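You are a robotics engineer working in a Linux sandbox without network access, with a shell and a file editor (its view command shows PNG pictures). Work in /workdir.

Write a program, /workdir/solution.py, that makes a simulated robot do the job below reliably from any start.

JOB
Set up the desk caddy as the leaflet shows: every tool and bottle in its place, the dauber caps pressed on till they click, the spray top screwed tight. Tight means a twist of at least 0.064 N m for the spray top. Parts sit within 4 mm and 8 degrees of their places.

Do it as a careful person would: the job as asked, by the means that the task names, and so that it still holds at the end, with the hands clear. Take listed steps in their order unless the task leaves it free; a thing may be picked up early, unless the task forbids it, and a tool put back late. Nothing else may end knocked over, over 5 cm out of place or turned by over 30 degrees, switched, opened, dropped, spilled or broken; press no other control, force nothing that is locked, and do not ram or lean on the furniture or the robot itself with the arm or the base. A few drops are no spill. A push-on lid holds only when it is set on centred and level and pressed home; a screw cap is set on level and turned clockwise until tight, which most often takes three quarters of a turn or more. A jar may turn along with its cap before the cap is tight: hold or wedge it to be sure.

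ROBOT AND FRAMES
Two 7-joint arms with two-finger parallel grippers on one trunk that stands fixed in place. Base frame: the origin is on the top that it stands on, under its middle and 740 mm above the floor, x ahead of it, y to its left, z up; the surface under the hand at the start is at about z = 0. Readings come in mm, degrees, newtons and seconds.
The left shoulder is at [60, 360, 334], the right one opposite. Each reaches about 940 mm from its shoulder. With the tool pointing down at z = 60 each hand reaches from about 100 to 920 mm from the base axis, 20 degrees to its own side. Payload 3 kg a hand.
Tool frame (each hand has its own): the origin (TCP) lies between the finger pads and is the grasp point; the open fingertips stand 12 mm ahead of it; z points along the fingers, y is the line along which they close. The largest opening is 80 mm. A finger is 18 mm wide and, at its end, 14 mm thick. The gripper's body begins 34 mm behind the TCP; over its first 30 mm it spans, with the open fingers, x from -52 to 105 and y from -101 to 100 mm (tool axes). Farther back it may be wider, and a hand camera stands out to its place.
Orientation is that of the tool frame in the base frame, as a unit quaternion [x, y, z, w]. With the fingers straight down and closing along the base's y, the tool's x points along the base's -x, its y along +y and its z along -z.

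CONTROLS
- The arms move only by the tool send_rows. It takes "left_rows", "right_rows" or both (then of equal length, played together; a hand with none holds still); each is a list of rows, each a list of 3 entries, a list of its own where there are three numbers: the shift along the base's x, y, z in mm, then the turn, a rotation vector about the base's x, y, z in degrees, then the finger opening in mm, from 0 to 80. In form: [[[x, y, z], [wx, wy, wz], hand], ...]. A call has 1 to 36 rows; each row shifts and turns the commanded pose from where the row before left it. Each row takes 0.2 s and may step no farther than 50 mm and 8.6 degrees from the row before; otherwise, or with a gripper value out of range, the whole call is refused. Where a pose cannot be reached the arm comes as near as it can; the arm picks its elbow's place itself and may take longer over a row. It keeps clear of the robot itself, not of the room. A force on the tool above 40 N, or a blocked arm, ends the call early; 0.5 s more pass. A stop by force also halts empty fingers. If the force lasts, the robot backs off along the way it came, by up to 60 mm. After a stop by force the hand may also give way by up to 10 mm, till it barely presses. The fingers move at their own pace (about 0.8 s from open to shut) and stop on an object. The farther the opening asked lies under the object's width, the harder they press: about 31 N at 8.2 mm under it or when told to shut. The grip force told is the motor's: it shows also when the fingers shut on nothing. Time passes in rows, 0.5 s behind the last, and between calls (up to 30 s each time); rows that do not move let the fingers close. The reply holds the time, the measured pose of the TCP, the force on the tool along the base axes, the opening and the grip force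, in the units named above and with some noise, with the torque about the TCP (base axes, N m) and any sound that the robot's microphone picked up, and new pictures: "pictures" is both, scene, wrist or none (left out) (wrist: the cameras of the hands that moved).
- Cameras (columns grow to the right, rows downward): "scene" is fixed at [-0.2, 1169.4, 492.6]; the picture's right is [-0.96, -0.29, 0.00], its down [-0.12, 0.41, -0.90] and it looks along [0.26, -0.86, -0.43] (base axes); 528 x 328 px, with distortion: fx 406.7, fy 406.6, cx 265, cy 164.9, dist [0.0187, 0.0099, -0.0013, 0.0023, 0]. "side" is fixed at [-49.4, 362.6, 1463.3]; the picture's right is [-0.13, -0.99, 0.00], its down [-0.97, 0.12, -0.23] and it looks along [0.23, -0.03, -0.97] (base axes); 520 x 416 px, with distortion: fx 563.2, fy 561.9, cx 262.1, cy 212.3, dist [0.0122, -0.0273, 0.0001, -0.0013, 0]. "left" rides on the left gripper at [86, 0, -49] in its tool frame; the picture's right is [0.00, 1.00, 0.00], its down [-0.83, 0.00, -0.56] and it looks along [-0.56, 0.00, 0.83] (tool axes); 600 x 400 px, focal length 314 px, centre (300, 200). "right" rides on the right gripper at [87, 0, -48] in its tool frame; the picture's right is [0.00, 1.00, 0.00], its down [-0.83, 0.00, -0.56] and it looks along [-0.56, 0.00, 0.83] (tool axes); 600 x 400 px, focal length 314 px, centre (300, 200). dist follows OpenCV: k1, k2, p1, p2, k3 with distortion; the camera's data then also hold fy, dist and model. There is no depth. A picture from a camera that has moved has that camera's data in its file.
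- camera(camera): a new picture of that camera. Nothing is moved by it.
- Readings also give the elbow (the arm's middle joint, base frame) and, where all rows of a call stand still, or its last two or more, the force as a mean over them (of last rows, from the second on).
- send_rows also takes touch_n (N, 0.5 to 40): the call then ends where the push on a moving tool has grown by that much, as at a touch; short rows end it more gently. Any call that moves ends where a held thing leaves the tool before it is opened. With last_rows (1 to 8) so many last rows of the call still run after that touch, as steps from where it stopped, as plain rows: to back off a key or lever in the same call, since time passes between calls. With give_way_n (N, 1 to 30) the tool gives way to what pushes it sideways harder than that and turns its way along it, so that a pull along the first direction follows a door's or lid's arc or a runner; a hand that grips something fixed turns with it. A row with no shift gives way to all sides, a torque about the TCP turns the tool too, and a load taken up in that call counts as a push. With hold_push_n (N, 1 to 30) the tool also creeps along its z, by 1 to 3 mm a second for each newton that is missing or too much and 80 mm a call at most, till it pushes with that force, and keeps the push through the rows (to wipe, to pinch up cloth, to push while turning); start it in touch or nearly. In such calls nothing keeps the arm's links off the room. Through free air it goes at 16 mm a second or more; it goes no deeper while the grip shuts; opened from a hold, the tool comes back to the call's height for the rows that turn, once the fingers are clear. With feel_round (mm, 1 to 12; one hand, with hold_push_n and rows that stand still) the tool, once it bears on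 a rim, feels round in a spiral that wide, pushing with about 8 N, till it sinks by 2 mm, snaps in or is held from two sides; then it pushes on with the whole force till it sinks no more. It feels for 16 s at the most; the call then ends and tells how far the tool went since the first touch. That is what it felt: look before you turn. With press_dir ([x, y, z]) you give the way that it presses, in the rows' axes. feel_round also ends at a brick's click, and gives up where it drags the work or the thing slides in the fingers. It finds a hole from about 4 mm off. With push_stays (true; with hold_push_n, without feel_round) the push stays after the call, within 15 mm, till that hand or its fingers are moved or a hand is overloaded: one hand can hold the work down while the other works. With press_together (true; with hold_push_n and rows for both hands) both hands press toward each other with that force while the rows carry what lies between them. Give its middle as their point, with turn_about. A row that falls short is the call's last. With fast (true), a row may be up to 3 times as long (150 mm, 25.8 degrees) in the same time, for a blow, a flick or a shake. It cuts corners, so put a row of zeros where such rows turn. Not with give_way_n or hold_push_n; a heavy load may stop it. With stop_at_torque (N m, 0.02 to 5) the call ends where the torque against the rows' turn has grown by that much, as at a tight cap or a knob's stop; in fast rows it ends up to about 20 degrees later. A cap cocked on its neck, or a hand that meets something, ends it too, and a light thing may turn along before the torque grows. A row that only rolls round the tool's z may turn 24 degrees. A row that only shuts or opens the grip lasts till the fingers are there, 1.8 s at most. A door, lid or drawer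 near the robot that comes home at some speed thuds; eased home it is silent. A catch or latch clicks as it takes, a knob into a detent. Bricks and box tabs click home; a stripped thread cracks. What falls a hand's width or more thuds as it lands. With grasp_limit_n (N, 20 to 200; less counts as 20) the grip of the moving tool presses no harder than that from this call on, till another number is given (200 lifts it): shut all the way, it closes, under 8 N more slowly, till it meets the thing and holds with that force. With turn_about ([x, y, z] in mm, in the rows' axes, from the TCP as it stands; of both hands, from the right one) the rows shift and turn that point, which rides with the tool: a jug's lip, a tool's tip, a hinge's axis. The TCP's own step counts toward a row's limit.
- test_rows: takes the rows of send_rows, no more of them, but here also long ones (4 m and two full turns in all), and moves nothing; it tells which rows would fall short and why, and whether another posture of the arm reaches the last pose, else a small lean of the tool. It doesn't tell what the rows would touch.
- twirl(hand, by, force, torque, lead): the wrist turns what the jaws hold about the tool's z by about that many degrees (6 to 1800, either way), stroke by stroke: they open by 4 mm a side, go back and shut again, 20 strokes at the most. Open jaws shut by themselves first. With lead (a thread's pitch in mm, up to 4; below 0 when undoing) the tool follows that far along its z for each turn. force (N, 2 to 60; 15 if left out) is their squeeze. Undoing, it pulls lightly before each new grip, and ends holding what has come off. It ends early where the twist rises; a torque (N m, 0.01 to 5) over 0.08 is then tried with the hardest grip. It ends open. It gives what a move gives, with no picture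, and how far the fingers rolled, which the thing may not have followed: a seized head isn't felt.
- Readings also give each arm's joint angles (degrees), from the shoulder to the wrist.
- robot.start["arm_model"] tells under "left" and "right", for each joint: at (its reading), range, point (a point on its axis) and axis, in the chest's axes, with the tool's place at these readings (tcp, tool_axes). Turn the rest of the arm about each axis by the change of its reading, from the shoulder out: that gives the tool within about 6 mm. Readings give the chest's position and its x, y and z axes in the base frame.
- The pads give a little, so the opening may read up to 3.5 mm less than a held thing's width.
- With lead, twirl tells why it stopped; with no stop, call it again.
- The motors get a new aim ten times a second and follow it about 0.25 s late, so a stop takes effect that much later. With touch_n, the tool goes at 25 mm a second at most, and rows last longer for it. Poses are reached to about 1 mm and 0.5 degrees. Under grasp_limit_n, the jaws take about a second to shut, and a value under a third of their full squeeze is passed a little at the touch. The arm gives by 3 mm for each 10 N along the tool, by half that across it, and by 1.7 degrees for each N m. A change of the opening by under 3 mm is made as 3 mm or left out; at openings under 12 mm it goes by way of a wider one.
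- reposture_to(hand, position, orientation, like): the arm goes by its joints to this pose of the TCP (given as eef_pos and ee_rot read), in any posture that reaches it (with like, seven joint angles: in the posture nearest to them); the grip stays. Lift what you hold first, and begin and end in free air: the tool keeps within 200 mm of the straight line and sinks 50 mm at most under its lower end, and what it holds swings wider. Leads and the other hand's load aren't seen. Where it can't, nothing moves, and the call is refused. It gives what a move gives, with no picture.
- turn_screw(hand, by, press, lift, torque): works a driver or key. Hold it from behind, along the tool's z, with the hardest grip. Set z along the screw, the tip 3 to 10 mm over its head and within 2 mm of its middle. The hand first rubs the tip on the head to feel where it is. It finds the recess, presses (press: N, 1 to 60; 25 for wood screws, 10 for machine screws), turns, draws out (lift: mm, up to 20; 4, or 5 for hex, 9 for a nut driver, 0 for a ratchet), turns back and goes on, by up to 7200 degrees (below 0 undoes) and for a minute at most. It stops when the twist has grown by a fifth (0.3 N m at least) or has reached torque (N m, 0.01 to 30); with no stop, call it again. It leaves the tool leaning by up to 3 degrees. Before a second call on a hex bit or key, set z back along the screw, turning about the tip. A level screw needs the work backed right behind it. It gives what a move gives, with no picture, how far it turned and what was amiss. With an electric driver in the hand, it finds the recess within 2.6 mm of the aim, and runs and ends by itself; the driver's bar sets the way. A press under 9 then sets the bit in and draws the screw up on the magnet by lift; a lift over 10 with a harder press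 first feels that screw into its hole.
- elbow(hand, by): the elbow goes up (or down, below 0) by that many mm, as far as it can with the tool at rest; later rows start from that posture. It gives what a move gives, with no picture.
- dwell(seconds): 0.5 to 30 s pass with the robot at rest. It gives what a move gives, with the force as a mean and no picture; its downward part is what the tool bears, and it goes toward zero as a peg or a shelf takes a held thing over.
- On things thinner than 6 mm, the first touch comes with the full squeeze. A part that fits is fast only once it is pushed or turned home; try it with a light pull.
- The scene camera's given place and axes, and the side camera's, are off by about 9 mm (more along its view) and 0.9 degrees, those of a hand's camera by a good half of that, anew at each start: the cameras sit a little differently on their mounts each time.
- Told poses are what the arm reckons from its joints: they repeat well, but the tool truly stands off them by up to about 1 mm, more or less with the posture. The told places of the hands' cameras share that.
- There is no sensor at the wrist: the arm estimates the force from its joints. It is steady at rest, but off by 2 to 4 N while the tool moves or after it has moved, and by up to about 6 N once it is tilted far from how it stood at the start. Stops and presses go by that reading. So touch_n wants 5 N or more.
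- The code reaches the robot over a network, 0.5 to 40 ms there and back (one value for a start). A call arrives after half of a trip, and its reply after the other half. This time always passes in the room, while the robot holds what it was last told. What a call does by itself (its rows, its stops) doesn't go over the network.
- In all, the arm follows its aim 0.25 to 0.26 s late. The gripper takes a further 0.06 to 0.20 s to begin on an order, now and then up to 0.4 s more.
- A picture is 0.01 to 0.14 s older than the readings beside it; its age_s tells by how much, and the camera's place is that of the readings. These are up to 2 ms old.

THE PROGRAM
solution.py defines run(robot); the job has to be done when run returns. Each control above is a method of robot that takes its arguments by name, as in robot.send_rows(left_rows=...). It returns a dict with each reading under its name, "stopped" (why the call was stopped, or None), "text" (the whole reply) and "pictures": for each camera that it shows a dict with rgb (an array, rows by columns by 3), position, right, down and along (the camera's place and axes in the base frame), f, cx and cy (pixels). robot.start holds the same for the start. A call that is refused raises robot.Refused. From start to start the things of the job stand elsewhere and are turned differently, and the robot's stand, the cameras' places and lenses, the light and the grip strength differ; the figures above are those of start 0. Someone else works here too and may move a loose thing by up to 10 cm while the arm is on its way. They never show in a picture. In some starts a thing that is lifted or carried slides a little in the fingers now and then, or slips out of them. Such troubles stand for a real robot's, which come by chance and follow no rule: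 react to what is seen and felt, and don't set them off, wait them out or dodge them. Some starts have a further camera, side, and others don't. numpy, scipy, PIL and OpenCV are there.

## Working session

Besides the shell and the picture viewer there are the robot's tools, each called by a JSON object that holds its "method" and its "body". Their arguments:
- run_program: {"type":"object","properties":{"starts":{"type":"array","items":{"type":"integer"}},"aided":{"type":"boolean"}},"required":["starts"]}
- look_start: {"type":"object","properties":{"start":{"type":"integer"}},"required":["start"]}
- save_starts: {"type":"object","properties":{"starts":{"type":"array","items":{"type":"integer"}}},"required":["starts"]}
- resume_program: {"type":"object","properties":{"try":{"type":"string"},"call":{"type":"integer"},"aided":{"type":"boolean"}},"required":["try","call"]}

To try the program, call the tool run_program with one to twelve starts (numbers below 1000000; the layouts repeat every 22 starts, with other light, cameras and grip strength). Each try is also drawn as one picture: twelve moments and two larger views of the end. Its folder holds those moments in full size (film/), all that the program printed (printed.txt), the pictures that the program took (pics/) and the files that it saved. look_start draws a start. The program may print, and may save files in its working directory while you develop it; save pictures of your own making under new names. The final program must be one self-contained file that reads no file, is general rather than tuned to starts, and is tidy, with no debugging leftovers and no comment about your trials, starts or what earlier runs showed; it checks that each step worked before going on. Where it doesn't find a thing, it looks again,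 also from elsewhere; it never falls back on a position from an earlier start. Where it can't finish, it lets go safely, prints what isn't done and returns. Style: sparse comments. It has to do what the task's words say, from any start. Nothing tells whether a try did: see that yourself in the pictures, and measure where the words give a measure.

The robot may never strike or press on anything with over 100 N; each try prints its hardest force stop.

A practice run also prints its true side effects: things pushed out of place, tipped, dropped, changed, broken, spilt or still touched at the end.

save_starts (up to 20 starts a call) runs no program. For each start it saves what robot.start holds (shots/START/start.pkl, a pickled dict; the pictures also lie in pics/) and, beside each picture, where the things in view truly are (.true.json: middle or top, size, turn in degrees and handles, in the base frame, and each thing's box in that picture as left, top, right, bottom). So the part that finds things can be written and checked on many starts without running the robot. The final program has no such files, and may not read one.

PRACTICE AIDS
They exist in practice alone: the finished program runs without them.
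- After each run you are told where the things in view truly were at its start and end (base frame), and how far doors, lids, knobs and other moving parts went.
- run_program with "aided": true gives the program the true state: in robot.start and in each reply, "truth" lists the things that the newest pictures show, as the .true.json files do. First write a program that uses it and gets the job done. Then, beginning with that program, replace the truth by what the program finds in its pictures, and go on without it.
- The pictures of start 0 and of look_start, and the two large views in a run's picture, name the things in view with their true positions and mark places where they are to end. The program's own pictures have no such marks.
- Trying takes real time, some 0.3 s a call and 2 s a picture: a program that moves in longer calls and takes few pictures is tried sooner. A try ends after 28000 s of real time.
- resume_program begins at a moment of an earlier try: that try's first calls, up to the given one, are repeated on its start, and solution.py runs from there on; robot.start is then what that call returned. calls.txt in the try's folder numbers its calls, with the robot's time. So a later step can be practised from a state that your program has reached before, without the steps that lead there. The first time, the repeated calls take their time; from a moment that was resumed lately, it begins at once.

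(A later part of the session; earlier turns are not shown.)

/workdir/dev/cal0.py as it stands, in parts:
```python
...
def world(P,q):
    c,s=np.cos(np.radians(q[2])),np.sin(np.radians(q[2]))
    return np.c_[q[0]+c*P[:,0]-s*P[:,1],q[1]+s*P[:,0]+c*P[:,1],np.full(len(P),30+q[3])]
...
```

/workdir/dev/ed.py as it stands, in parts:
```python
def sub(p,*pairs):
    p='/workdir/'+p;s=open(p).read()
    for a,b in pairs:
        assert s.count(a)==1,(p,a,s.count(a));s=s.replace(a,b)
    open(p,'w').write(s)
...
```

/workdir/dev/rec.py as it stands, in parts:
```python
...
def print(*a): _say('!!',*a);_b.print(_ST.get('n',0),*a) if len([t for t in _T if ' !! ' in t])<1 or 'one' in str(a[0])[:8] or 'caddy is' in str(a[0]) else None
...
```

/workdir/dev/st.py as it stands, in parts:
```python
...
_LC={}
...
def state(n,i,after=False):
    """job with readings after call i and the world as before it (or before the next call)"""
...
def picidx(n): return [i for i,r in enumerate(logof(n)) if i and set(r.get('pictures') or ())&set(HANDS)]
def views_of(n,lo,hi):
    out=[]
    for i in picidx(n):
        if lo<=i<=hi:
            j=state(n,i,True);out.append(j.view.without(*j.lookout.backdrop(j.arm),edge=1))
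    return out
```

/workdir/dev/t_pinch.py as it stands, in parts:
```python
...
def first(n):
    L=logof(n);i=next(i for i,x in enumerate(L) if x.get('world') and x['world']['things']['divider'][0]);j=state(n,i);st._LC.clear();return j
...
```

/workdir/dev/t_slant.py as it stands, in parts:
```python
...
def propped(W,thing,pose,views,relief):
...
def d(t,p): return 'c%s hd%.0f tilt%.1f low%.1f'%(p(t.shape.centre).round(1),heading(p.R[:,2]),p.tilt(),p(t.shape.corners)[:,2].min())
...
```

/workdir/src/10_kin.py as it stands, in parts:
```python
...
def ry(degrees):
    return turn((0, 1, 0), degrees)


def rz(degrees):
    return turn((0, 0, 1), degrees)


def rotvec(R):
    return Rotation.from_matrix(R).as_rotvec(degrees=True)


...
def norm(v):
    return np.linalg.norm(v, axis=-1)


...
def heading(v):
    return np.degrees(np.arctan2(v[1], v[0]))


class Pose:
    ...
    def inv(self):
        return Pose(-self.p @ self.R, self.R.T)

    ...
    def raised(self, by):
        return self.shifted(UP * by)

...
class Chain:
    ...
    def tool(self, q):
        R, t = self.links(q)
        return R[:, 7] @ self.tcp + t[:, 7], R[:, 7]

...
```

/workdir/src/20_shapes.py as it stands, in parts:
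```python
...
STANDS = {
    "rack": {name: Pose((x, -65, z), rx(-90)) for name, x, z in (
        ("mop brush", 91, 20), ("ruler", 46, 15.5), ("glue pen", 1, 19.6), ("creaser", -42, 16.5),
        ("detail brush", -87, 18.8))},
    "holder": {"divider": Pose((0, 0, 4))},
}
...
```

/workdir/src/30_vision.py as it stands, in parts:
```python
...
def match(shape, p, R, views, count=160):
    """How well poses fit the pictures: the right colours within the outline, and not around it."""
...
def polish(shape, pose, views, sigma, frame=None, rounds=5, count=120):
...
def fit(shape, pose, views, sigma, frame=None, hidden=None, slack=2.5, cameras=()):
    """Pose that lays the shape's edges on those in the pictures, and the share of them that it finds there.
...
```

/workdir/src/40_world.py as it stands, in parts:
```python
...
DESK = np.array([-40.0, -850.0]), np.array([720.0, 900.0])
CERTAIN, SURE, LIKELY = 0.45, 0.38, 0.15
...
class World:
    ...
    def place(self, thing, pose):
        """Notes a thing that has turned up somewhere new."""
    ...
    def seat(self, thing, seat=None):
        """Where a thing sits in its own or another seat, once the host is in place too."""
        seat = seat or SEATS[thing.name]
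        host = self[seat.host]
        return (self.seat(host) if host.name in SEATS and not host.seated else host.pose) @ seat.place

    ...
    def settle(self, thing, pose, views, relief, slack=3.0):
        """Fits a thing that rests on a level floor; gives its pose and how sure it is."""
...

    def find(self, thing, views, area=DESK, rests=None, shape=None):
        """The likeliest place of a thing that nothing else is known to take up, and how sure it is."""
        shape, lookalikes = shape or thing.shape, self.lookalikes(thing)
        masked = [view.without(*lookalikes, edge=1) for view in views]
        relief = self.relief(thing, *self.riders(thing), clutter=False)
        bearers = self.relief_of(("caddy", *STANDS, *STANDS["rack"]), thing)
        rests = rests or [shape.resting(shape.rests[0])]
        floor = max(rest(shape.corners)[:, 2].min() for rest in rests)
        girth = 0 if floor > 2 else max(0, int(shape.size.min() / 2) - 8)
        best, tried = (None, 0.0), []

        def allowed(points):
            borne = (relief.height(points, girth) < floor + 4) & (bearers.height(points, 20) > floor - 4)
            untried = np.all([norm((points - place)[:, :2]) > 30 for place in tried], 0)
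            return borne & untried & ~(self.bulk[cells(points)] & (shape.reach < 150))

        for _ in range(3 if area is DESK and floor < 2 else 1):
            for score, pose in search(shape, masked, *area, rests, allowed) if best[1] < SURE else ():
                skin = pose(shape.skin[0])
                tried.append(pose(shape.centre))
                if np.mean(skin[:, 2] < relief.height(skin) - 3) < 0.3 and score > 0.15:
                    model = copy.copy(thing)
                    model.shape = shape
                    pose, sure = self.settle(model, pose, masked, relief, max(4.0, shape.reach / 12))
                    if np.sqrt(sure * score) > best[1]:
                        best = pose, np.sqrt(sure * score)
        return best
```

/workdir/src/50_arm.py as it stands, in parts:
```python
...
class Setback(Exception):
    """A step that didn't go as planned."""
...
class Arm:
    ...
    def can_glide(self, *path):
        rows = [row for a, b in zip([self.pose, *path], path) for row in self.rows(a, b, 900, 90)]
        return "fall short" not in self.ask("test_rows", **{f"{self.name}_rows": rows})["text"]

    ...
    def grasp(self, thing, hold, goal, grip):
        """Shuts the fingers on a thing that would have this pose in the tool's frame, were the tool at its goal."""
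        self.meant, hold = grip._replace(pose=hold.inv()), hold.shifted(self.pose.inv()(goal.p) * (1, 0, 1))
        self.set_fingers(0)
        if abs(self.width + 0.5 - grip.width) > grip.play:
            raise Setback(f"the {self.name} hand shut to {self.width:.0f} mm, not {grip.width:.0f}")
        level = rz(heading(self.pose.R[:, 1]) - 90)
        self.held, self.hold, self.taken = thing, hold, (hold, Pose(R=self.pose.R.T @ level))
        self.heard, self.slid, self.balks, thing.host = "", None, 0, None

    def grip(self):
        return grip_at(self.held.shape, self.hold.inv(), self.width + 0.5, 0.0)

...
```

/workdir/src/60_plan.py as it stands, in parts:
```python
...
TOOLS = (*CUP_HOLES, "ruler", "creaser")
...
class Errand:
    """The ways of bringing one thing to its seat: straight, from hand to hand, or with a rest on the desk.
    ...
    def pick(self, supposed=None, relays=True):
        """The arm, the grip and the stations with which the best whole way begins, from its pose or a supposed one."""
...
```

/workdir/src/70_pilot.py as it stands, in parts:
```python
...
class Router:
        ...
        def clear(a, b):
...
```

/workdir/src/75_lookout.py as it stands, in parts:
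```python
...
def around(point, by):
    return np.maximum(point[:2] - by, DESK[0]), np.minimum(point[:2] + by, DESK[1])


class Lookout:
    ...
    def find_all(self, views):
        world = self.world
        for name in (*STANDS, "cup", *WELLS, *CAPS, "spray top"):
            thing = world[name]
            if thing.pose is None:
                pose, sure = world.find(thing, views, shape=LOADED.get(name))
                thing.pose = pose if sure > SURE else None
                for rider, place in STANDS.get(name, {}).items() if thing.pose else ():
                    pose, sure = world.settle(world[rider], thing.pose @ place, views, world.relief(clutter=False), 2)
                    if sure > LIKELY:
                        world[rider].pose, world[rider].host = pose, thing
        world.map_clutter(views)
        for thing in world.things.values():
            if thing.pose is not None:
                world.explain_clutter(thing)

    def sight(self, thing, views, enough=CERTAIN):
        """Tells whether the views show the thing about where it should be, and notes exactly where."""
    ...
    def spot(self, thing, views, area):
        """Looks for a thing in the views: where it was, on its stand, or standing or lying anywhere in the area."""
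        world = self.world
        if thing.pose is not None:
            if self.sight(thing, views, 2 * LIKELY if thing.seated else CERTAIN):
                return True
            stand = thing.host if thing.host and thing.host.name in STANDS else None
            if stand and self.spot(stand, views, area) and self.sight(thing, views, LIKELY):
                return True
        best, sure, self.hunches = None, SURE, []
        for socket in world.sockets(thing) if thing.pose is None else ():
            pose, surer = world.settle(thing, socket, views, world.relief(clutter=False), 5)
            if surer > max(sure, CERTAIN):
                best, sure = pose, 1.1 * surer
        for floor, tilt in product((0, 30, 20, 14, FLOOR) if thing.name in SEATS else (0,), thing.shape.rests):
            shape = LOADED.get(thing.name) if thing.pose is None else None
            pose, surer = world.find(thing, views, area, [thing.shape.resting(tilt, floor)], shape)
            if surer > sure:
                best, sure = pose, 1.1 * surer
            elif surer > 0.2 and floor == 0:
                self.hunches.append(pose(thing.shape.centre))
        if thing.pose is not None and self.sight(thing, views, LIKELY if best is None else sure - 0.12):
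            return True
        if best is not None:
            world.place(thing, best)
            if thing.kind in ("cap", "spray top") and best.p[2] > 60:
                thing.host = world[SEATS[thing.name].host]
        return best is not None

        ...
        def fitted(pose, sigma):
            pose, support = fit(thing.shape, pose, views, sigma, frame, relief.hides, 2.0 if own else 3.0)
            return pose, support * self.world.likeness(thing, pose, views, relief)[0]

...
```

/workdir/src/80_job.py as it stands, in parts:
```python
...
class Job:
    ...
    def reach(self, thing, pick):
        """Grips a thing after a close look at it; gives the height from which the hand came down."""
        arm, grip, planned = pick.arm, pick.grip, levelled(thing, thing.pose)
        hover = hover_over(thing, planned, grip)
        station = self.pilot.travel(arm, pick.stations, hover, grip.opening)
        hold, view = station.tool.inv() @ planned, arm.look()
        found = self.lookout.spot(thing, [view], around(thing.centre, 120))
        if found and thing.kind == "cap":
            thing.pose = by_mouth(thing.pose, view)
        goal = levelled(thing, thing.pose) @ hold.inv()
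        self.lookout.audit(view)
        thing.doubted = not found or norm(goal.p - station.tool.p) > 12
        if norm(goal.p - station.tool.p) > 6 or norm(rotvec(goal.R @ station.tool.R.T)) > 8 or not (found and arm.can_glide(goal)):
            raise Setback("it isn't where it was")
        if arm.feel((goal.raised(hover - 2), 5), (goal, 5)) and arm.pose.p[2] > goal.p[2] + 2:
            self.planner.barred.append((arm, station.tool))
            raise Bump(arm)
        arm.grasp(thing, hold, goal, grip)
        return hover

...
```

```bash
cd /workdir && python - <<'E'
import glob,re,collections,numpy as np
S=collections.defaultdict(list)
for f in sorted(glob.glob('runs/04[89]_*/trace.txt')+glob.glob('runs/05[01]_*/trace.txt')):
    L=open(f).read().splitlines();first=set()
    for i,l in enumerate(L):
        m=re.match(r'\d+ t\d+ take (glue pen|detail brush|mop brush|creaser|ruler|divider) ',l)
        if m and m[1] not in first:
            first.add(m[1]);v=[]
            for x in L[i+1:i+40]:
                if re.match(r'\d+ t\d+ [a-z!]',x): break
                if 'sight '+m[1] in x: v.append(float(x.split()[-1]))
            if v: S[m[1]].append((v[-1],f[-13:-10]))
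for k,v in S.items(): print(k,len(v),sorted(v)[:7],np.median([a for a,_ in v]))
E
sed -n '/^def by_ticks/,/^class/p' src/40_world.py
```

```text
divider 48 [(0.45, '481'), (0.48, '454'), (0.49, '478'), (0.5, '474'), (0.55, '477'), (0.56, '502'), (0.57, '456')] 0.685
glue pen 48 [(0.37, '456'), (0.53, '451'), (0.53, '478'), (0.54, '452'), (0.55, '469'), (0.57, '473'), (0.6, '474')] 0.75
detail brush 48 [(0.51, '453'), (0.51, '473'), (0.6, '492'), (0.63, '456'), (0.64, '464'), (0.65, '478'), (0.66, '477')] 0.72
mop brush 48 [(0.09, '488'), (0.12, '477'), (0.14, '503'), (0.2, '482'), (0.25, '471'), (0.39, '465'), (0.39, '470')] 0.5700000000000001
creaser 48 [(0.24, '501'), (0.85, '451'), (0.85, '475'), (0.86, '469'), (0.86, '490'), (0.87, '456'), (0.87, '457')] 0.9
ruler 47 [(0.25, '470'), (0.65, '502'), (0.66, '482'), (0.68, '454'), (0.68, '463'), (0.69, '457'), (0.72, '460')] 0.77
def by_ticks(pose, views, relief, in_hand=False):
    """The ruler's pose, turned over or round if need be: its front has ticks, 3 mm apart, along one edge."""
    middle, wave = Pose(SHAPES["ruler"].centre), np.hanning(72) * np.exp(2j * np.pi * np.arange(72) / 12) / 18
    signs = 1, 1
    for view in views:
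        face = np.sign(pose.inv()(view.pose.p)[1])
        x, z = np.meshgrid((-9, -8, -7, 7, 8, 9), np.arange(3, 147, 0.25), indexing="ij")
        points = pose(np.dstack([x, np.full(x.shape, 1.5 * face), z]))
        uv = view.project(points)[0].astype(np.float32)
        blue = cv2.remap(view.rgb, uv[..., 0], uv[..., 1], cv2.INTER_LINEAR)[..., 2].reshape(2, 3, 8, 72).mean(1) + 1
        sharp = np.minimum(norm(uv[2, 12::72] - uv[2, ::72]) / 4, norm(uv[3, ::72] - uv[2, ::72]) / 22)
        shown = (view.codes(uv) != BLIND).reshape(6, 8, 72).all((0, 2)) & ~relief.hides(points[2, 36::72], view.pose.p)
        if (shown & (sharp > 0.45)).sum() < 2:
            continue
        ripple = np.median(abs((blue / blue.mean(2, keepdims=True) - 1) @ wave)[:, shown & (sharp > 0.45)], 1)
        if ripple.max() > max(0.025, 3 * ripple.min()):
            signs = np.sign(ripple[1] - ripple[0]), -face
            break
        if not in_hand and ripple.max() < 0.012 and (shown & (sharp > 1) & (blue.max((0, 2)) < 240)).sum() > 2:
            signs = face, face
    return pose @ middle @ Pose(R=np.diag([*signs, np.prod(signs)]).astype(float)) @ middle.inv()


class Thing:
```

```bash
cd /workdir/dev && python - <<'E'
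from ed import sub
sub('src/40_world.py',
('''    def find(self, thing, views, area=DESK, rests=None, shape=None):
''','''    def propped(self, thing, level, views):
        """Fits a long thing that lies about at this level pose, maybe the other way round or with one end up on something."""
        shape, relief, found = thing.shape, self.relief(thing, clutter=False), []

        def along(pose):
            return Pose(pose(shape.centre), rz(heading(pose.R[:, 2])))

        for yaw, pitch in product((0, 180), (-12, 0, 12)):
            pose = along(level) @ Pose(R=ry(pitch) @ rz(yaw)) @ along(level).inv() @ level
            pose, score = polish(shape, pose, views, (14, 5, 7, 0, 6, 3), along(level), rounds=6, count=150)
            pose, _ = fit(shape, pose, views, (4, 3, 3, 0.1, 3, 2), along(pose), relief.hides, 3.0)
            pose, sure = self.settle(thing, pose.raised(max(0, -pose(shape.corners)[:, 2].min())), views, relief)
            found.append((pose, np.sqrt(sure * max(score, 0))))
        return max(found, key=lambda fitted: fitted[1])

    def find(self, thing, views, area=DESK, rests=None, shape=None):
'''))
sub('src/75_lookout.py',
('''        world = self.world
        if thing.pose is not None:
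            if self.sight(thing, views, 2 * LIKELY if thing.seated else CERTAIN):
                return True
            stand = thing.host if thing.host and thing.host.name in STANDS else None
            if stand and self.spot(stand, views, area) and self.sight(thing, views, LIKELY):
                return True
''','''        world, long = self.world, thing.kind in TOOLS
        if thing.pose is not None and not (long and thing.doubted and thing.host is None):
            if self.sight(thing, views, 2 * LIKELY if thing.seated else CERTAIN):
                return True
            stand = thing.host if thing.host and thing.host.name in STANDS else None
            enough = CERTAIN if thing.doubted else LIKELY if thing.kind == "mop brush" else 2 * LIKELY
            if stand and self.spot(stand, views, area) and self.sight(thing, views, enough):
                return True
'''),
('''            if surer > sure:
                best, sure = pose, 1.1 * surer
            elif''','''            if long and surer > 0.2 and len(views) > 1:
                aslant, surest = world.propped(thing, pose, views)
                pose, surer = (aslant, surest) if surest > surer + 0.06 else (pose, surer)
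            if surer > sure:
                best, sure = pose, 1.1 * surer
            elif'''),
('''            world.place(thing, best)
''','''            world.place(thing, best)
            thing.doubted = long and len(views) < 2
'''))
sub('src/80_job.py',
('''        thing.doubted = not found or norm(goal.p - station.tool.p) > 12
        if norm(goal.p - station.tool.p) > 6 or norm(rotvec(goal.R @ station.tool.R.T)) > 8 or not (found and arm.can_glide(goal)):
''','''        off = norm(goal.p - station.tool.p)
        thing.doubted |= bool(not found or off > 12)
        if thing.doubted or off > 6 or norm(rotvec(goal.R @ station.tool.R.T)) > 8 or not arm.can_glide(goal):
'''))
sub('src/50_arm.py',
('''        if abs(self.width + 0.5 - grip.width) > grip.play:
''','''        if abs(self.width + 0.5 - grip.width) > grip.play:
            thing.doubted = not self.readings_show_hold
''') if False else ('''            raise Setback(f"the {self.name} hand shut to''','''            raise Setback(f"the {self.name} hand shut to'''))
E
grep -n "\.grasp(" ../src/*.py
cat > t_spot.py <<'E'
from t_slant import *
from st import _LC
for n,lo,hi,name in cases+[('051_start488',754,770,'mop brush'),('051_start503',909,925,'mop brush'),('050_start477',742,760,'mop brush')]:
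    ks=[i for i in picidx(n) if lo<=i<=hi][:2];V=views_of(n,lo,hi)[:2];j=state(n,ks[1]);W=j.world;t=W[name]
    near=V[0].pose.p+V[0].pose.R[:,2]*(-V[0].pose.p[2]/V[0].pose.R[2,2]);t.doubted=t.pose is not None
    if t.host is None: t.last_place=near
    was=t.pose;t0=time.time();ok=j.lookout.spot(t,V,around(near,200+t.shape.reach))
    print(n,name,ok,was is not None,t.pose and d(t,t.pose),t.host and t.host.name,'%.1fs'%(time.time()-t0))
    if ok and not t.seated:
        p=Errand(j.planner,t,W.seat(t)).pick();print('      pick %.1f'%p.cost,p.arm and p.arm.name,p.grip and p.grip.pose.p)
    _LC.clear()
E
OMP_NUM_THREADS=1 python t_spot.py
```

```text
../src/80_job.py:41:        arm.grasp(thing, hold, goal, grip)
../src/80_job.py:83:            taker.grasp(thing, taken.pose.inv(), goal, taken)
051_start498 detail brush True False c[382.6 593.8  17.9] hd-99 tilt79.1 low0.0 None 7.0s
      pick 7.9 left [ -6.9   0.  106. ]
051_start501 creaser True False c[249.6 592.8  15.2] hd-128 tilt78.7 low0.0 None 4.3s
      pick 21.9 left [-0. -4. 42.]
051_start501 creaser True True c[249.5 593.1  15.2] hd-128 tilt78.7 low0.0 None 4.1s
      pick 21.9 left [-0. -4. 42.]
051_start501 creaser True True c[249.8 593.1  17.1] hd-128 tilt78.3 low1.4 None 4.3s
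      pick 21.8 left [-0. -4. 42.]
051_start484 creaser True False c[ 433.2 -213.5    2.5] hd-95 tilt90.0 low0.0 None 1.4s
      pick inf None None
051_start494 creaser True False c[135.8 321.7   2.5] hd-104 tilt90.0 low0.0 None 4.7s
      pick inf None None
051_start494 ruler True False c[476.3 680.8   1.5] hd90 tilt90.0 low0.0 None 1.4s
      pick 54.5 left [ -0. -11.  80.]
051_start516 ruler True False c[478.3 679.3   1.5] hd90 tilt90.0 low0.0 None 1.5s
      pick 54.5 left [ -0. -11.  80.]
049_start470 ruler True False c[199.5 156.1  14.1] hd-76 tilt99.6 low0.0 None 4.0s
      pick 14.6 right [ 0.  0. 24.]
050_start481 creaser True False c[439.5  45.6   2.5] hd-103 tilt90.0 low0.0 None 1.7s
      pick 38.0 right [ -0. -11.  42.]
051_start488 mop brush True True c[182.4 542.2  21.9] hd-122 tilt89.1 low11.5 None 4.3s
      pick 24.3 left [-4.  0. 50.]
051_start503 mop brush True True c[185.6 721.4  21.3] hd-98 tilt90.0 low9.8 None 5.6s
      pick 15.2 left [ 6.9  0.  92. ]Traceback (most recent call last):
  File "/workdir/dev/t_spot.py", line 4, in <module>
    ks=[i for i in picidx(n) if lo<=i<=hi][:2];V=views_of(n,lo,hi)[:2];j=state(n,ks[1]);W=j.world;t=W[name]
                                                                                 ~~^^^
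IndexError: list index out of range
```

```bash
cd /workdir/dev && for c in "051_start488 735 770" "051_start503 895 935" "050_start477 730 760"; do set -- $c; grep "mop\|rack" ../runs/$1/trace.txt | awk -v lo=$2 -v hi=$3 '$1>=lo && $1<=hi' | grep -v None | cut -c1-110; echo; done; python sv.py 3 0.85 051_start488:753:mop 051_start503:908:mop 050_start477:741:mop
```

```text
743 t1273 take mop brush left s50 b-90 y0 c24.2 at [223.9 615.3  20. ] y147.6 t90
753 t1290   sight mop brush [ 3.4 -2.5  0. ] 1.6 0.21
753 t1290   sight rack [-0.   0.3  0. ] 0.0 0.30
753 t1290   find rack [263.5 514.2   0. ] y-32.6 t0 0.33
753 t1290   sight rack [-0.   0.3  0. ] 0.0 0.30
753 t1290   sight mop brush [ 2.2 -1.8  0. ] 3.0 0.09
753 t1290   find mop brush [107.3 430.7  11.5] y143.4 t90 0.46
753 t1290   find mop brush [132.4 464.5  31.5] y148.3 t90 0.45
753 t1290   find mop brush [121.8 454.3  25.5] y144.6 t90 0.42
753 t1290   find mop brush [115.7 442.3  17.5] y144.7 t90 0.49
753 t1290   sight mop brush [ 2.2 -1.8  0. ] 3.0 0.09
753 t1290 !! mop brush: it isn't where it was
754 t1293 seek mop brush
760 t1309   sight mop brush [-1.1  0.3  0. ] -0.3 0.12
760 t1309   find mop brush [242.7 612.6  11.5] y-35.1 t90 0.33
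760 t1309   find mop brush [231.1 387.9  41.5] y-0.3 t90 0.14
760 t1309   find mop brush [224.8 607.4  31.5] y-31.9 t90 0.36
760 t1309   find mop brush [225.3 609.7  25.5] y-31.8 t90 0.40
760 t1309   find mop brush [226.4 612.5  17.5] y-31.9 t90 0.49
760 t1309   sight mop brush [-1.1  0.3  0. ] -0.3 0.12
760 t1309 take mop brush left s50 b-90 y0 c26.2 at [226.4 612.5  17.5] y-31.9 t90

900 t1465 take mop brush left s92 b60 y0 c15.3 at [191.1 803.6  20. ] y171.6 t90
908 t1476   sight mop brush [ 2.9 -1.8  0. ] -2.7 0.17
908 t1476   sight rack [-0.8 -0.2  0. ] 0.5 0.35
908 t1476   find rack [295.  724.4   0. ] y-7.3 t0 0.33
908 t1476   sight rack [-0.8 -0.2  0. ] 0.5 0.35
908 t1476   sight mop brush [ 1.5 -1.4  0. ] -2.4 0.14
908 t1476   find mop brush [190.7 735.4  11.5] y-22.2 t90 0.30
908 t1476   find mop brush [180.7 591.6  31.5] y-179.6 t90 0.24
908 t1476   find mop brush [181.2 597.1  25.5] y176.2 t90 0.22
908 t1476   find mop brush [178.6 688.3  17.5] y169.9 t90 0.39
908 t1476   sight mop brush [ 1.5 -1.4  0. ] -2.4 0.14
908 t1476 !! mop brush: it isn't where it was
909 t1478 seek mop brush
915 t1492   sight mop brush [-0.5  0.7  0. ] 1.7 0.37
915 t1492   find mop brush [197.4 803.8  11.5] y-8.4 t90 0.51
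915 t1492   find mop brush [235.2 425.7  41.5] y-176.4 t90 0.21
915 t1492   find mop brush [196.9 801.4  31.5] y-8.0 t90 0.41
915 t1492   find mop brush [347.9 757.4  25.5] y-98.3 t90 0.43
915 t1492   find mop brush [197.3 803.   17.5] y-8.4 t90 0.53
915 t1492   sight mop brush [-0.5  0.7  0. ] 1.7 0.37
915 t1492 take mop brush left s88 b90 y0 c48.6 at [197.4 803.8  11.5] y-8.4 t90
918 t1504   sight mop brush [-1.3 -0.6  0. ] -0.2 0.33
918 t1504   find mop brush [185.8 716.2  11.5] y172.8 t90 0.38
918 t1504   find mop brush [173.8 678.7  31.5] y170.0 t90 0.32
918 t1504   find mop brush [176.7 684.8  25.5] y171.0 t90 0.47
918 t1504   find mop brush [197.6 814.4  17.5] y-8.0 t90 0.40
918 t1504   sight mop brush [-1.3 -0.6  0. ] -0.2 0.33
918 t1504 !! mop brush: it isn't where it was
919 t1506 seek mop brush
925 t1520   sight mop brush [1.7 0.5 0. ] 0.6 0.30
925 t1520   find mop brush [216.2 798.6  11.5] y-14.5 t90 0.30
925 t1520   find mop brush [243.1 639.3  41.5] y-22.1 t90 0.08
925 t1520   find mop brush [196.9 799.3  31.5] y-7.9 t90 0.42
925 t1520   find mop brush [196.  800.6  25.5] y-8.4 t90 0.48
925 t1520   find mop brush [195.6 803.5  17.5] y-7.6 t90 0.45
925 t1520   sight mop brush [1.7 0.5 0. ] 0.6 0.30
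925 t1520 take mop brush left s118 b75 y0 c11.0 at [196.  800.6  25.5] y-8.4 t90
928 t1531   sight mop brush [-0.6 -0.3  0. ] 0.4 0.47
932 t1536 insert mop brush left s118 b75 y90 c2.5

730 t1306 take mop brush left s90 b-60 y0 c17.9 at [294.1 574.1  20. ] y178.1 t90
741 t1320   sight mop brush [0.6 1.3 0. ] -1.2 0.14
741 t1320   sight rack [0.2 0.  0. ] 0.3 0.36
741 t1320   find rack [383.4 551.9   0. ] y88.1 t0 0.30
741 t1320   sight rack [0.2 0.  0. ] 0.3 0.36
741 t1320   sight mop brush [1.7 1.7 0. ] -0.2 0.12
741 t1320   find mop brush [299.2 577.4  11.5] y-1.8 t90 0.59
741 t1320   find mop brush [298.  582.6  31.5] y-1.6 t90 0.42
741 t1320   find mop brush [297.2 549.2  25.5] y-1.2 t90 0.53
741 t1320   find mop brush [298.5 574.3  17.5] y-1.5 t90 0.60
741 t1320   sight mop brush [1.7 1.7 0. ] -0.2 0.12
741 t1320 !! mop brush: it isn't where it was
742 t1322 take mop brush left s50 b90 y0 c34.2 at [299.2 577.4  11.5] y-1.8 t90
755 t1341   sight mop brush [-0.4 -1.1  0. ] 0.3 0.37
755 t1341   find mop brush [299.5 563.2  11.5] y-1.8 t90 0.41
755 t1341   find mop brush [294.1 562.9  31.5] y-1.9 t90 0.42
755 t1341   find mop brush [296.5 563.8  25.5] y-2.2 t90 0.45
755 t1341   find mop brush [297.8 577.8  17.5] y-1.4 t90 0.58
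755 t1341   sight mop brush [-0.4 -1.1  0. ] 0.3 0.37
755 t1341 !! mop brush: it isn't where it was
756 t1343 take mop brush left s91 b68 y0 c24.1 at [297.8 577.8  17.5] y-1.4 t90
```

View /workdir/view/a.png

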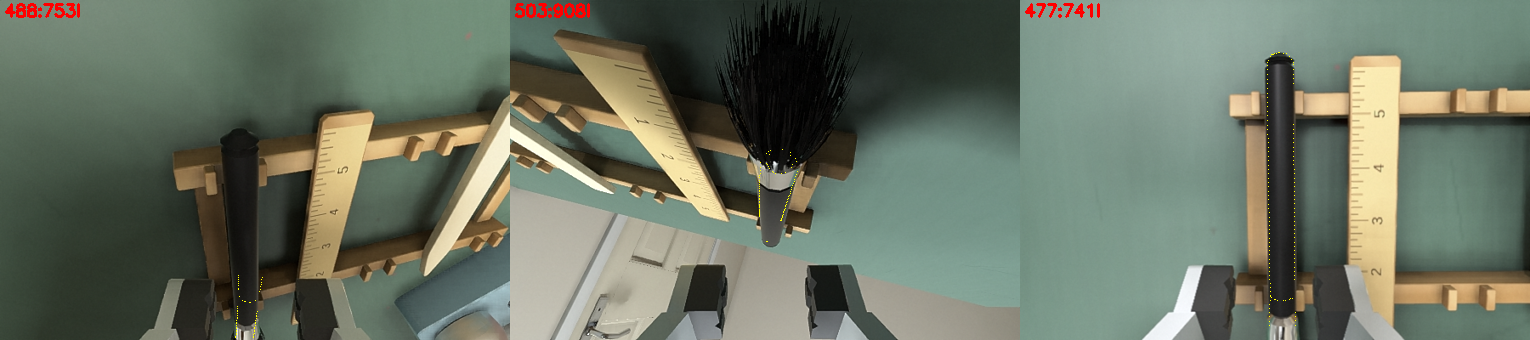

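```bash
cd /workdir && ls && wc -l src/*.py && cat src/75_lookout.py
```

```text
__pycache__
dev
pics
runs
shots
solution.py
src
start0
view
   219 src/10_kin.py
   277 src/20_shapes.py
   327 src/30_vision.py
   290 src/40_world.py
   289 src/50_arm.py
   444 src/60_plan.py
   233 src/70_pilot.py
   289 src/75_lookout.py
   430 src/80_job.py
  2798 total
# ---------------------------------------------------------------- looking

SURVEY = [(440, y) for y in (665, 475, 285, 95)] + [(200, y) for y in (95, 285, 475, 665)]


def around(point, by):
    return np.maximum(point[:2] - by, DESK[0]), np.minimum(point[:2] + by, DESK[1])


class Lookout:
    def __init__(self, pilot):
        self.pilot, self.planner = pilot, pilot.planner
        self.world, self.arms = self.planner.world, self.planner.arms
        self.hunches = []

    def backdrop(self, arm):
        """The robot's own parts, where this arm's camera might take them for something else."""
        screens = arm.link_screens()[:17] + self.planner.other(arm).link_screens()
        return screens + [part.corners.reshape(-1, 3) for part in SHAPES["mast"].parts]

    def survey(self, scatter=0):
        """Pictures of the whole desk from above, by one arm after the other."""
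        views = []
        for arm in self.arms:
            for x, y in SURVEY + DICE.uniform(-scatter, scatter, (len(SURVEY), 2)):
                for yaw in (0, -35, 35, -70):
                    R = tool_axes(yaw * arm.side, 34 if x < 320 else 28 - scatter / 5)
                    tool = Pose((x, y * arm.side, 420) - R @ EYE.p, R)
                    q, ok = (v[0] for v in arm.chain.postures(tool.p[None], R[None]))
                    ok &= arm.chain.slack(q) > 4
                    if ok.any() and arm.swing(tool, q[ok.argmax()]):
                        views.append(arm.look().without(*self.backdrop(arm), edge=1))
                        break
            arm.swing(arm.berth.tool, arm.berth.posture)
        return views

    def look_at(self, point, distances, taken=(), arms=None, alone=True):
        """A new view of a point, by the free hand that has it easiest."""
        options = []
        alone = alone and not any(arm.held for arm in self.arms)
        for arm in arms or self.planner.free_arms():
            stations = self.planner.viewpoints(arm, point, distances, taken, alone)
            if stations:
                options.append((stations[0].cost + 2 * arm.parked, arm, stations))
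        if not options:
            raise NoWay("there is nowhere to look from")
        _, arm, stations = min(options, key=lambda option: option[0])
        self.pilot.travel(arm, stations, opening=80, alone=alone)
        return arm.look()

    def place_cameras(self, views):
        for arm in self.arms:
            if own := [view for view in views if view.camera is arm.camera]:
                place_by_fingers(own[:8])

    def calibrate(self, views, *slacks):
        caddy, cameras = self.world["caddy"], [arm.camera for arm in self.arms]
        for slack in slacks:
            caddy.pose, _ = fit(caddy.shape, caddy.pose, views, (10, 10, 0, 0, 0, 5), slack=slack, cameras=cameras)
            self.place_cameras(views)

    def take_stock(self, scatter):
        """Finds the caddy, learns on it how the cameras sit, and finds all the rest."""
        world, caddy = self.world, self.world["caddy"]
        for arm in self.arms:
            out = (arm.pose.p - arm.chain.shoulder) * (1, 1, 0)
            with suppress(NoWay):
                arm.glide(arm.pose.shifted(min(0, 450 - norm(out)) * unit(out)).at_height(380))
        for arm in self.arms:
            arm.swing(arm.berth.tool, arm.berth.posture)
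        for more in (0, 50):
            views = self.survey(min(scatter + more, 60))
            if self.find_caddy(views) and self.find_leaflet(views):
                break
        if caddy.pose is None:
            raise Setback("the caddy is nowhere to be seen")
        world.map_clutter(views)
        for arm in self.arms[::-1]:
            close = []
            for _ in range(2):
                with suppress(NoWay):
                    close.append(self.look_at(caddy.pose(UP * 30), (240, 460), close, [arm]))
            views += close
            self.calibrate(views, 3, 1.5)
        self.find_all(views)

    def find_caddy(self, views):
        world, caddy = self.world, self.world["caddy"]
        self.place_cameras(views)
        caddy.pose, sure = world.find(caddy, views)
        if sure > LIKELY:
            self.calibrate(views, 10, 6)
            either_way = [world.settle(caddy, caddy.pose @ flat_pose(0, 0, 0, yaw), views, BARE, 14)[0] for yaw in (0, 180)]
            caddy.pose, sure = max((world.settle(caddy, pose, views, BARE) for pose in either_way), key=lambda found: found[1])
            self.calibrate(views, 6, 3, 2)
        caddy.pose = caddy.pose if sure > 0.25 else None
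        return sure > 0.25

    def find_leaflet(self, views):
        leaflet, y = self.world["leaflet"], self.world["caddy"].pose.p[1]
        pose, sure = self.world.find(leaflet, views, ((400, y - 300), (800, y + 300)))
        if sure > SURE:
            fits = [fit(leaflet.shape, pose @ Pose((aside, 0, 0)), views, (8, 8, 0.3, 0.1, 0.1, 2), slack=10)
                    for aside in range(-80, 81, 8)]
            leaflet.pose = max(fits, key=lambda fitted: fitted[1])[0]
            self.world.wall = leaflet.pose(leaflet.shape.corners)[:, 0].max()
        return sure > SURE

    def find_all(self, views):
        world = self.world
        for name in (*STANDS, "cup", *WELLS, *CAPS, "spray top"):
            thing = world[name]
            if thing.pose is None:
                pose, sure = world.find(thing, views, shape=LOADED.get(name))
                thing.pose = pose if sure > SURE else None
                for rider, place in STANDS.get(name, {}).items() if thing.pose else ():
                    pose, sure = world.settle(world[rider], thing.pose @ place, views, world.relief(clutter=False), 2)
                    if sure > LIKELY:
                        world[rider].pose, world[rider].host = pose, thing
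        world.map_clutter(views)
        for thing in world.things.values():
            if thing.pose is not None:
                world.explain_clutter(thing)

    def sight(self, thing, views, enough=CERTAIN):
        """Tells whether the views show the thing about where it should be, and notes exactly where."""
        relief = self.world.relief(thing, clutter=False)
        pose, sure = self.world.settle(thing, thing.pose, views, relief)
        if not sure:
            # With no clear edge in sight, the colours have to tell.
            like, seen = self.world.likeness(thing, thing.pose, views, relief)
            pose, sure = thing.pose, 0.6 * like * (seen > 0.1)
        if sure > enough:
            self.world.move(thing, pose)
            thing.doubted = False
            if thing.kind == "cup" and thing.seated and abs(twist(pose.R @ self.world.seat(thing).R.T)) > 6:
                thing.host = None
        return sure > enough

    def audit(self, view):
        """Notes what the view should show and doesn't."""
        world = self.world
        for thing in world.things.values():
            loose = thing.host is None and thing.pose is not None and all(arm.held is not thing for arm in self.arms)
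            if loose and thing.name != "leaflet" and norm(thing.centre - view.pose.p) < 450:
                like, seen = world.likeness(thing, thing.pose, [view], world.relief(thing, clutter=False))
                thing.doubted |= bool(seen > 0.2 and like < LIKELY)

    def spot(self, thing, views, area):
        """Looks for a thing in the views: where it was, on its stand, or standing or lying anywhere in the area."""
        world, long = self.world, thing.kind in TOOLS
        if thing.pose is not None and not (long and thing.doubted and thing.host is None):
            if self.sight(thing, views, 2 * LIKELY if thing.seated else CERTAIN):
                return True
            stand = thing.host if thing.host and thing.host.name in STANDS else None
            enough = CERTAIN if thing.doubted else LIKELY if thing.kind == "mop brush" else 2 * LIKELY
            if stand and self.spot(stand, views, area) and self.sight(thing, views, enough):
                return True
        best, sure, self.hunches = None, SURE, []
        for socket in world.sockets(thing) if thing.pose is None else ():
            pose, surer = world.settle(thing, socket, views, world.relief(clutter=False), 5)
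            if surer > max(sure, CERTAIN):
                best, sure = pose, 1.1 * surer
        for floor, tilt in product((0, 30, 20, 14, FLOOR) if thing.name in SEATS else (0,), thing.shape.rests):
            shape = LOADED.get(thing.name) if thing.pose is None else None
            pose, surer = world.find(thing, views, area, [thing.shape.resting(tilt, floor)], shape)
            if long and surer > 0.2 and len(views) > 1:
                aslant, surest = world.propped(thing, pose, views)
                pose, surer = (aslant, surest) if surest > surer + 0.06 else (pose, surer)
            if surer > sure:
                best, sure = pose, 1.1 * surer
            elif surer > 0.2 and floor == 0:
                self.hunches.append(pose(thing.shape.centre))
        if thing.pose is not None and self.sight(thing, views, LIKELY if best is None else sure - 0.12):
            return True
        if best is not None:
            world.place(thing, best)
            thing.doubted = long and len(views) < 2
            if thing.kind in ("cap", "spray top") and best.p[2] > 60:
                thing.host = world[SEATS[thing.name].host]
        return best is not None

    def search_near(self, thing, near):
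        """Looks for a thing round a place from several sides; tells whether it is there."""
        views = []
        for reach in (150, 200, 300):
            with suppress(NoWay):
                views.append(self.look_at(near * (1, 1, 0), (120 + reach, 300 + reach), views))
            if len(views) > 1 and self.spot(thing, views, around(near, reach + thing.shape.reach)):
                for other in self.world.things.values():
                    if other.doubted:
                        self.sight(other, views)
                return True
        return False

    def seek(self, thing):
        """Looks for a thing where it was last or should be, then all over the desk, then closely at what is like it."""
        world = self.world
        for name, load in STANDS.items():
            if thing.name in load and thing.pose is None and thing.last_place is None:
                if world[name].pose is None:
                    self.seek(world[name])
                thing.pose, thing.host = world[name].pose @ load[thing.name], world[name]
        near = thing.last_place if thing.pose is None else thing.centre
        if near is not None and self.search_near(thing, near):
            return
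        for arm in self.arms:
            self.pilot.park(arm)
        if not self.spot(thing, self.survey(50), DESK) and not any(self.search_near(thing, at) for at in self.hunches):
            world.lose(thing, near)
            raise Impasse(f"the {thing.name} is nowhere to be seen")

    def check_hold(self, arm, views, over_seat=False):
        """Measures how the thing sits in the fingers. The hand's own camera mostly just suspects that it has slid."""
        thing, (hold, level), own = arm.held, arm.taken, views[0].camera is arm.camera
        frame, relief = arm.pose @ level, self.world.relief(thing, *self.world.riders(thing), clutter=False)
        long = thing.kind in TOOLS
        if own and long and not over_seat:
            return

        def fitted(pose, sigma):
            pose, support = fit(thing.shape, pose, views, sigma, frame, relief.hides, 2.0 if own else 3.0)
            return pose, support * self.world.likeness(thing, pose, views, relief)[0]

        sigma = (2, 1.5, 2, 0.7, 1.5, 0.7) if not own else (0.4, 0.2, 0.6, 0.3 + 0.4 * long, 0.4 + long, 0.3)
        pose, sure = fitted(arm.pose @ hold, sigma)
        slid, _ = polish(thing.shape, pose, views, (10, 0.5, 10, 0.5, 8, 0.5), frame, rounds=7, count=200)
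        slid, surer = fitted(slid, (3, 0.2 if own else 1.5, 3, 0.3, 3, 0.3))
        far = norm(slid(thing.shape.corners) - pose(thing.shape.corners)).max() > 4
        arm.slid = arm.pose.inv() @ slid if far and surer > sure + (0.12 if own else 0.04) else None
        if arm.slid and (not own or long or arm.balks > 1):
            pose, sure, arm.taken, arm.slid = slid, surer, (arm.slid, level), None
        if sure < 0.1 and arm.width < 2:
            raise Dropped(arm)
        if thing.kind == "ruler" and thing.last_place is not None:
            turn = pose.inv() @ by_ticks(pose, views, relief, in_hand=True)
            pose, arm.taken = pose @ turn, (arm.taken[0] @ turn, level)
        arm.hold, thing.pose = arm.pose.inv() @ pose, pose

    def caddy_in(self, views, held):
        """The caddy's pose as these views have it, with their cameras' errors."""
        caddy = self.world["caddy"]
        hidden = self.world.relief(held, caddy, clutter=False).hides
        views = [view.without(held.pose(held.shape.points[::5])) for view in views]
        return fit(caddy.shape, caddy.pose, views, (2, 2, 1, 0.3, 0.3, 1), hidden=hidden, slack=2.0)[0]

    def witness(self, arm):
        """Views by the other hand of what this one holds over its seat, brought in line with each other."""
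        views, other = [], self.planner.other(arm)
        other.trail.clear()
        for _ in range(3):
            with suppress(NoWay):
                if len(views) < 2:
                    view = self.look_at(arm.held.pose.p, (220, 520), views, [other], alone=False)
                    views.append(view.without(*arm.screens(), edge=3))
        with suppress(NoWay):
            other.retrace()
        for view in views[1:]:
            view.told = self.caddy_in(views[:1], arm.held) @ self.caddy_in([view], arm.held).inv() @ view.told
        return views

    def sight_seat(self, thing, seat, views):
        """Where the held thing would sit in this seat, as the views show it, or None if they don't."""
        world, caddy = self.world, self.world["caddy"]
        host, views = world[seat.host], [view.without(thing.pose(thing.shape.points[::5])) for view in views]
        if host.name in STANDS:
            return host.pose @ seat.place if self.sight(host, views, LIKELY) else None
        if not self.sight(caddy, views, LIKELY):
            return None
        pose = self.caddy_in(views, thing)
        if host is not caddy:
            relief, sigma = world.relief(thing, host, clutter=False), (1, 1, 0.1, 0.05, 0.05, 3 * host.shape.order)
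            pose = fit(host.shape, pose @ caddy.pose.inv() @ host.pose, views, sigma, hidden=relief.hides, slack=2)[0]
            like, seen = world.likeness(host, pose, views, relief)
            if seen > 0.05 and like < LIKELY:
                return None
        pose = pose @ seat.place
        return flat_pose(*pose.p, twist(pose.R))

    def inspect(self):
        """Looks the caddy over, and doubts what doesn't show in its seat."""
        world, views = self.world, []
        for _ in range(3):
            with suppress(NoWay):
                views.append(self.look_at(world["caddy"].pose(UP * 40), (280, 420), views))
        for thing in world.things.values():
            if thing.seated:
                like, seen = world.likeness(thing, thing.pose, views, world.relief(thing, clutter=False))
                thing.doubted = bool(seen > 0.1 and like < 2 * LIKELY)
```

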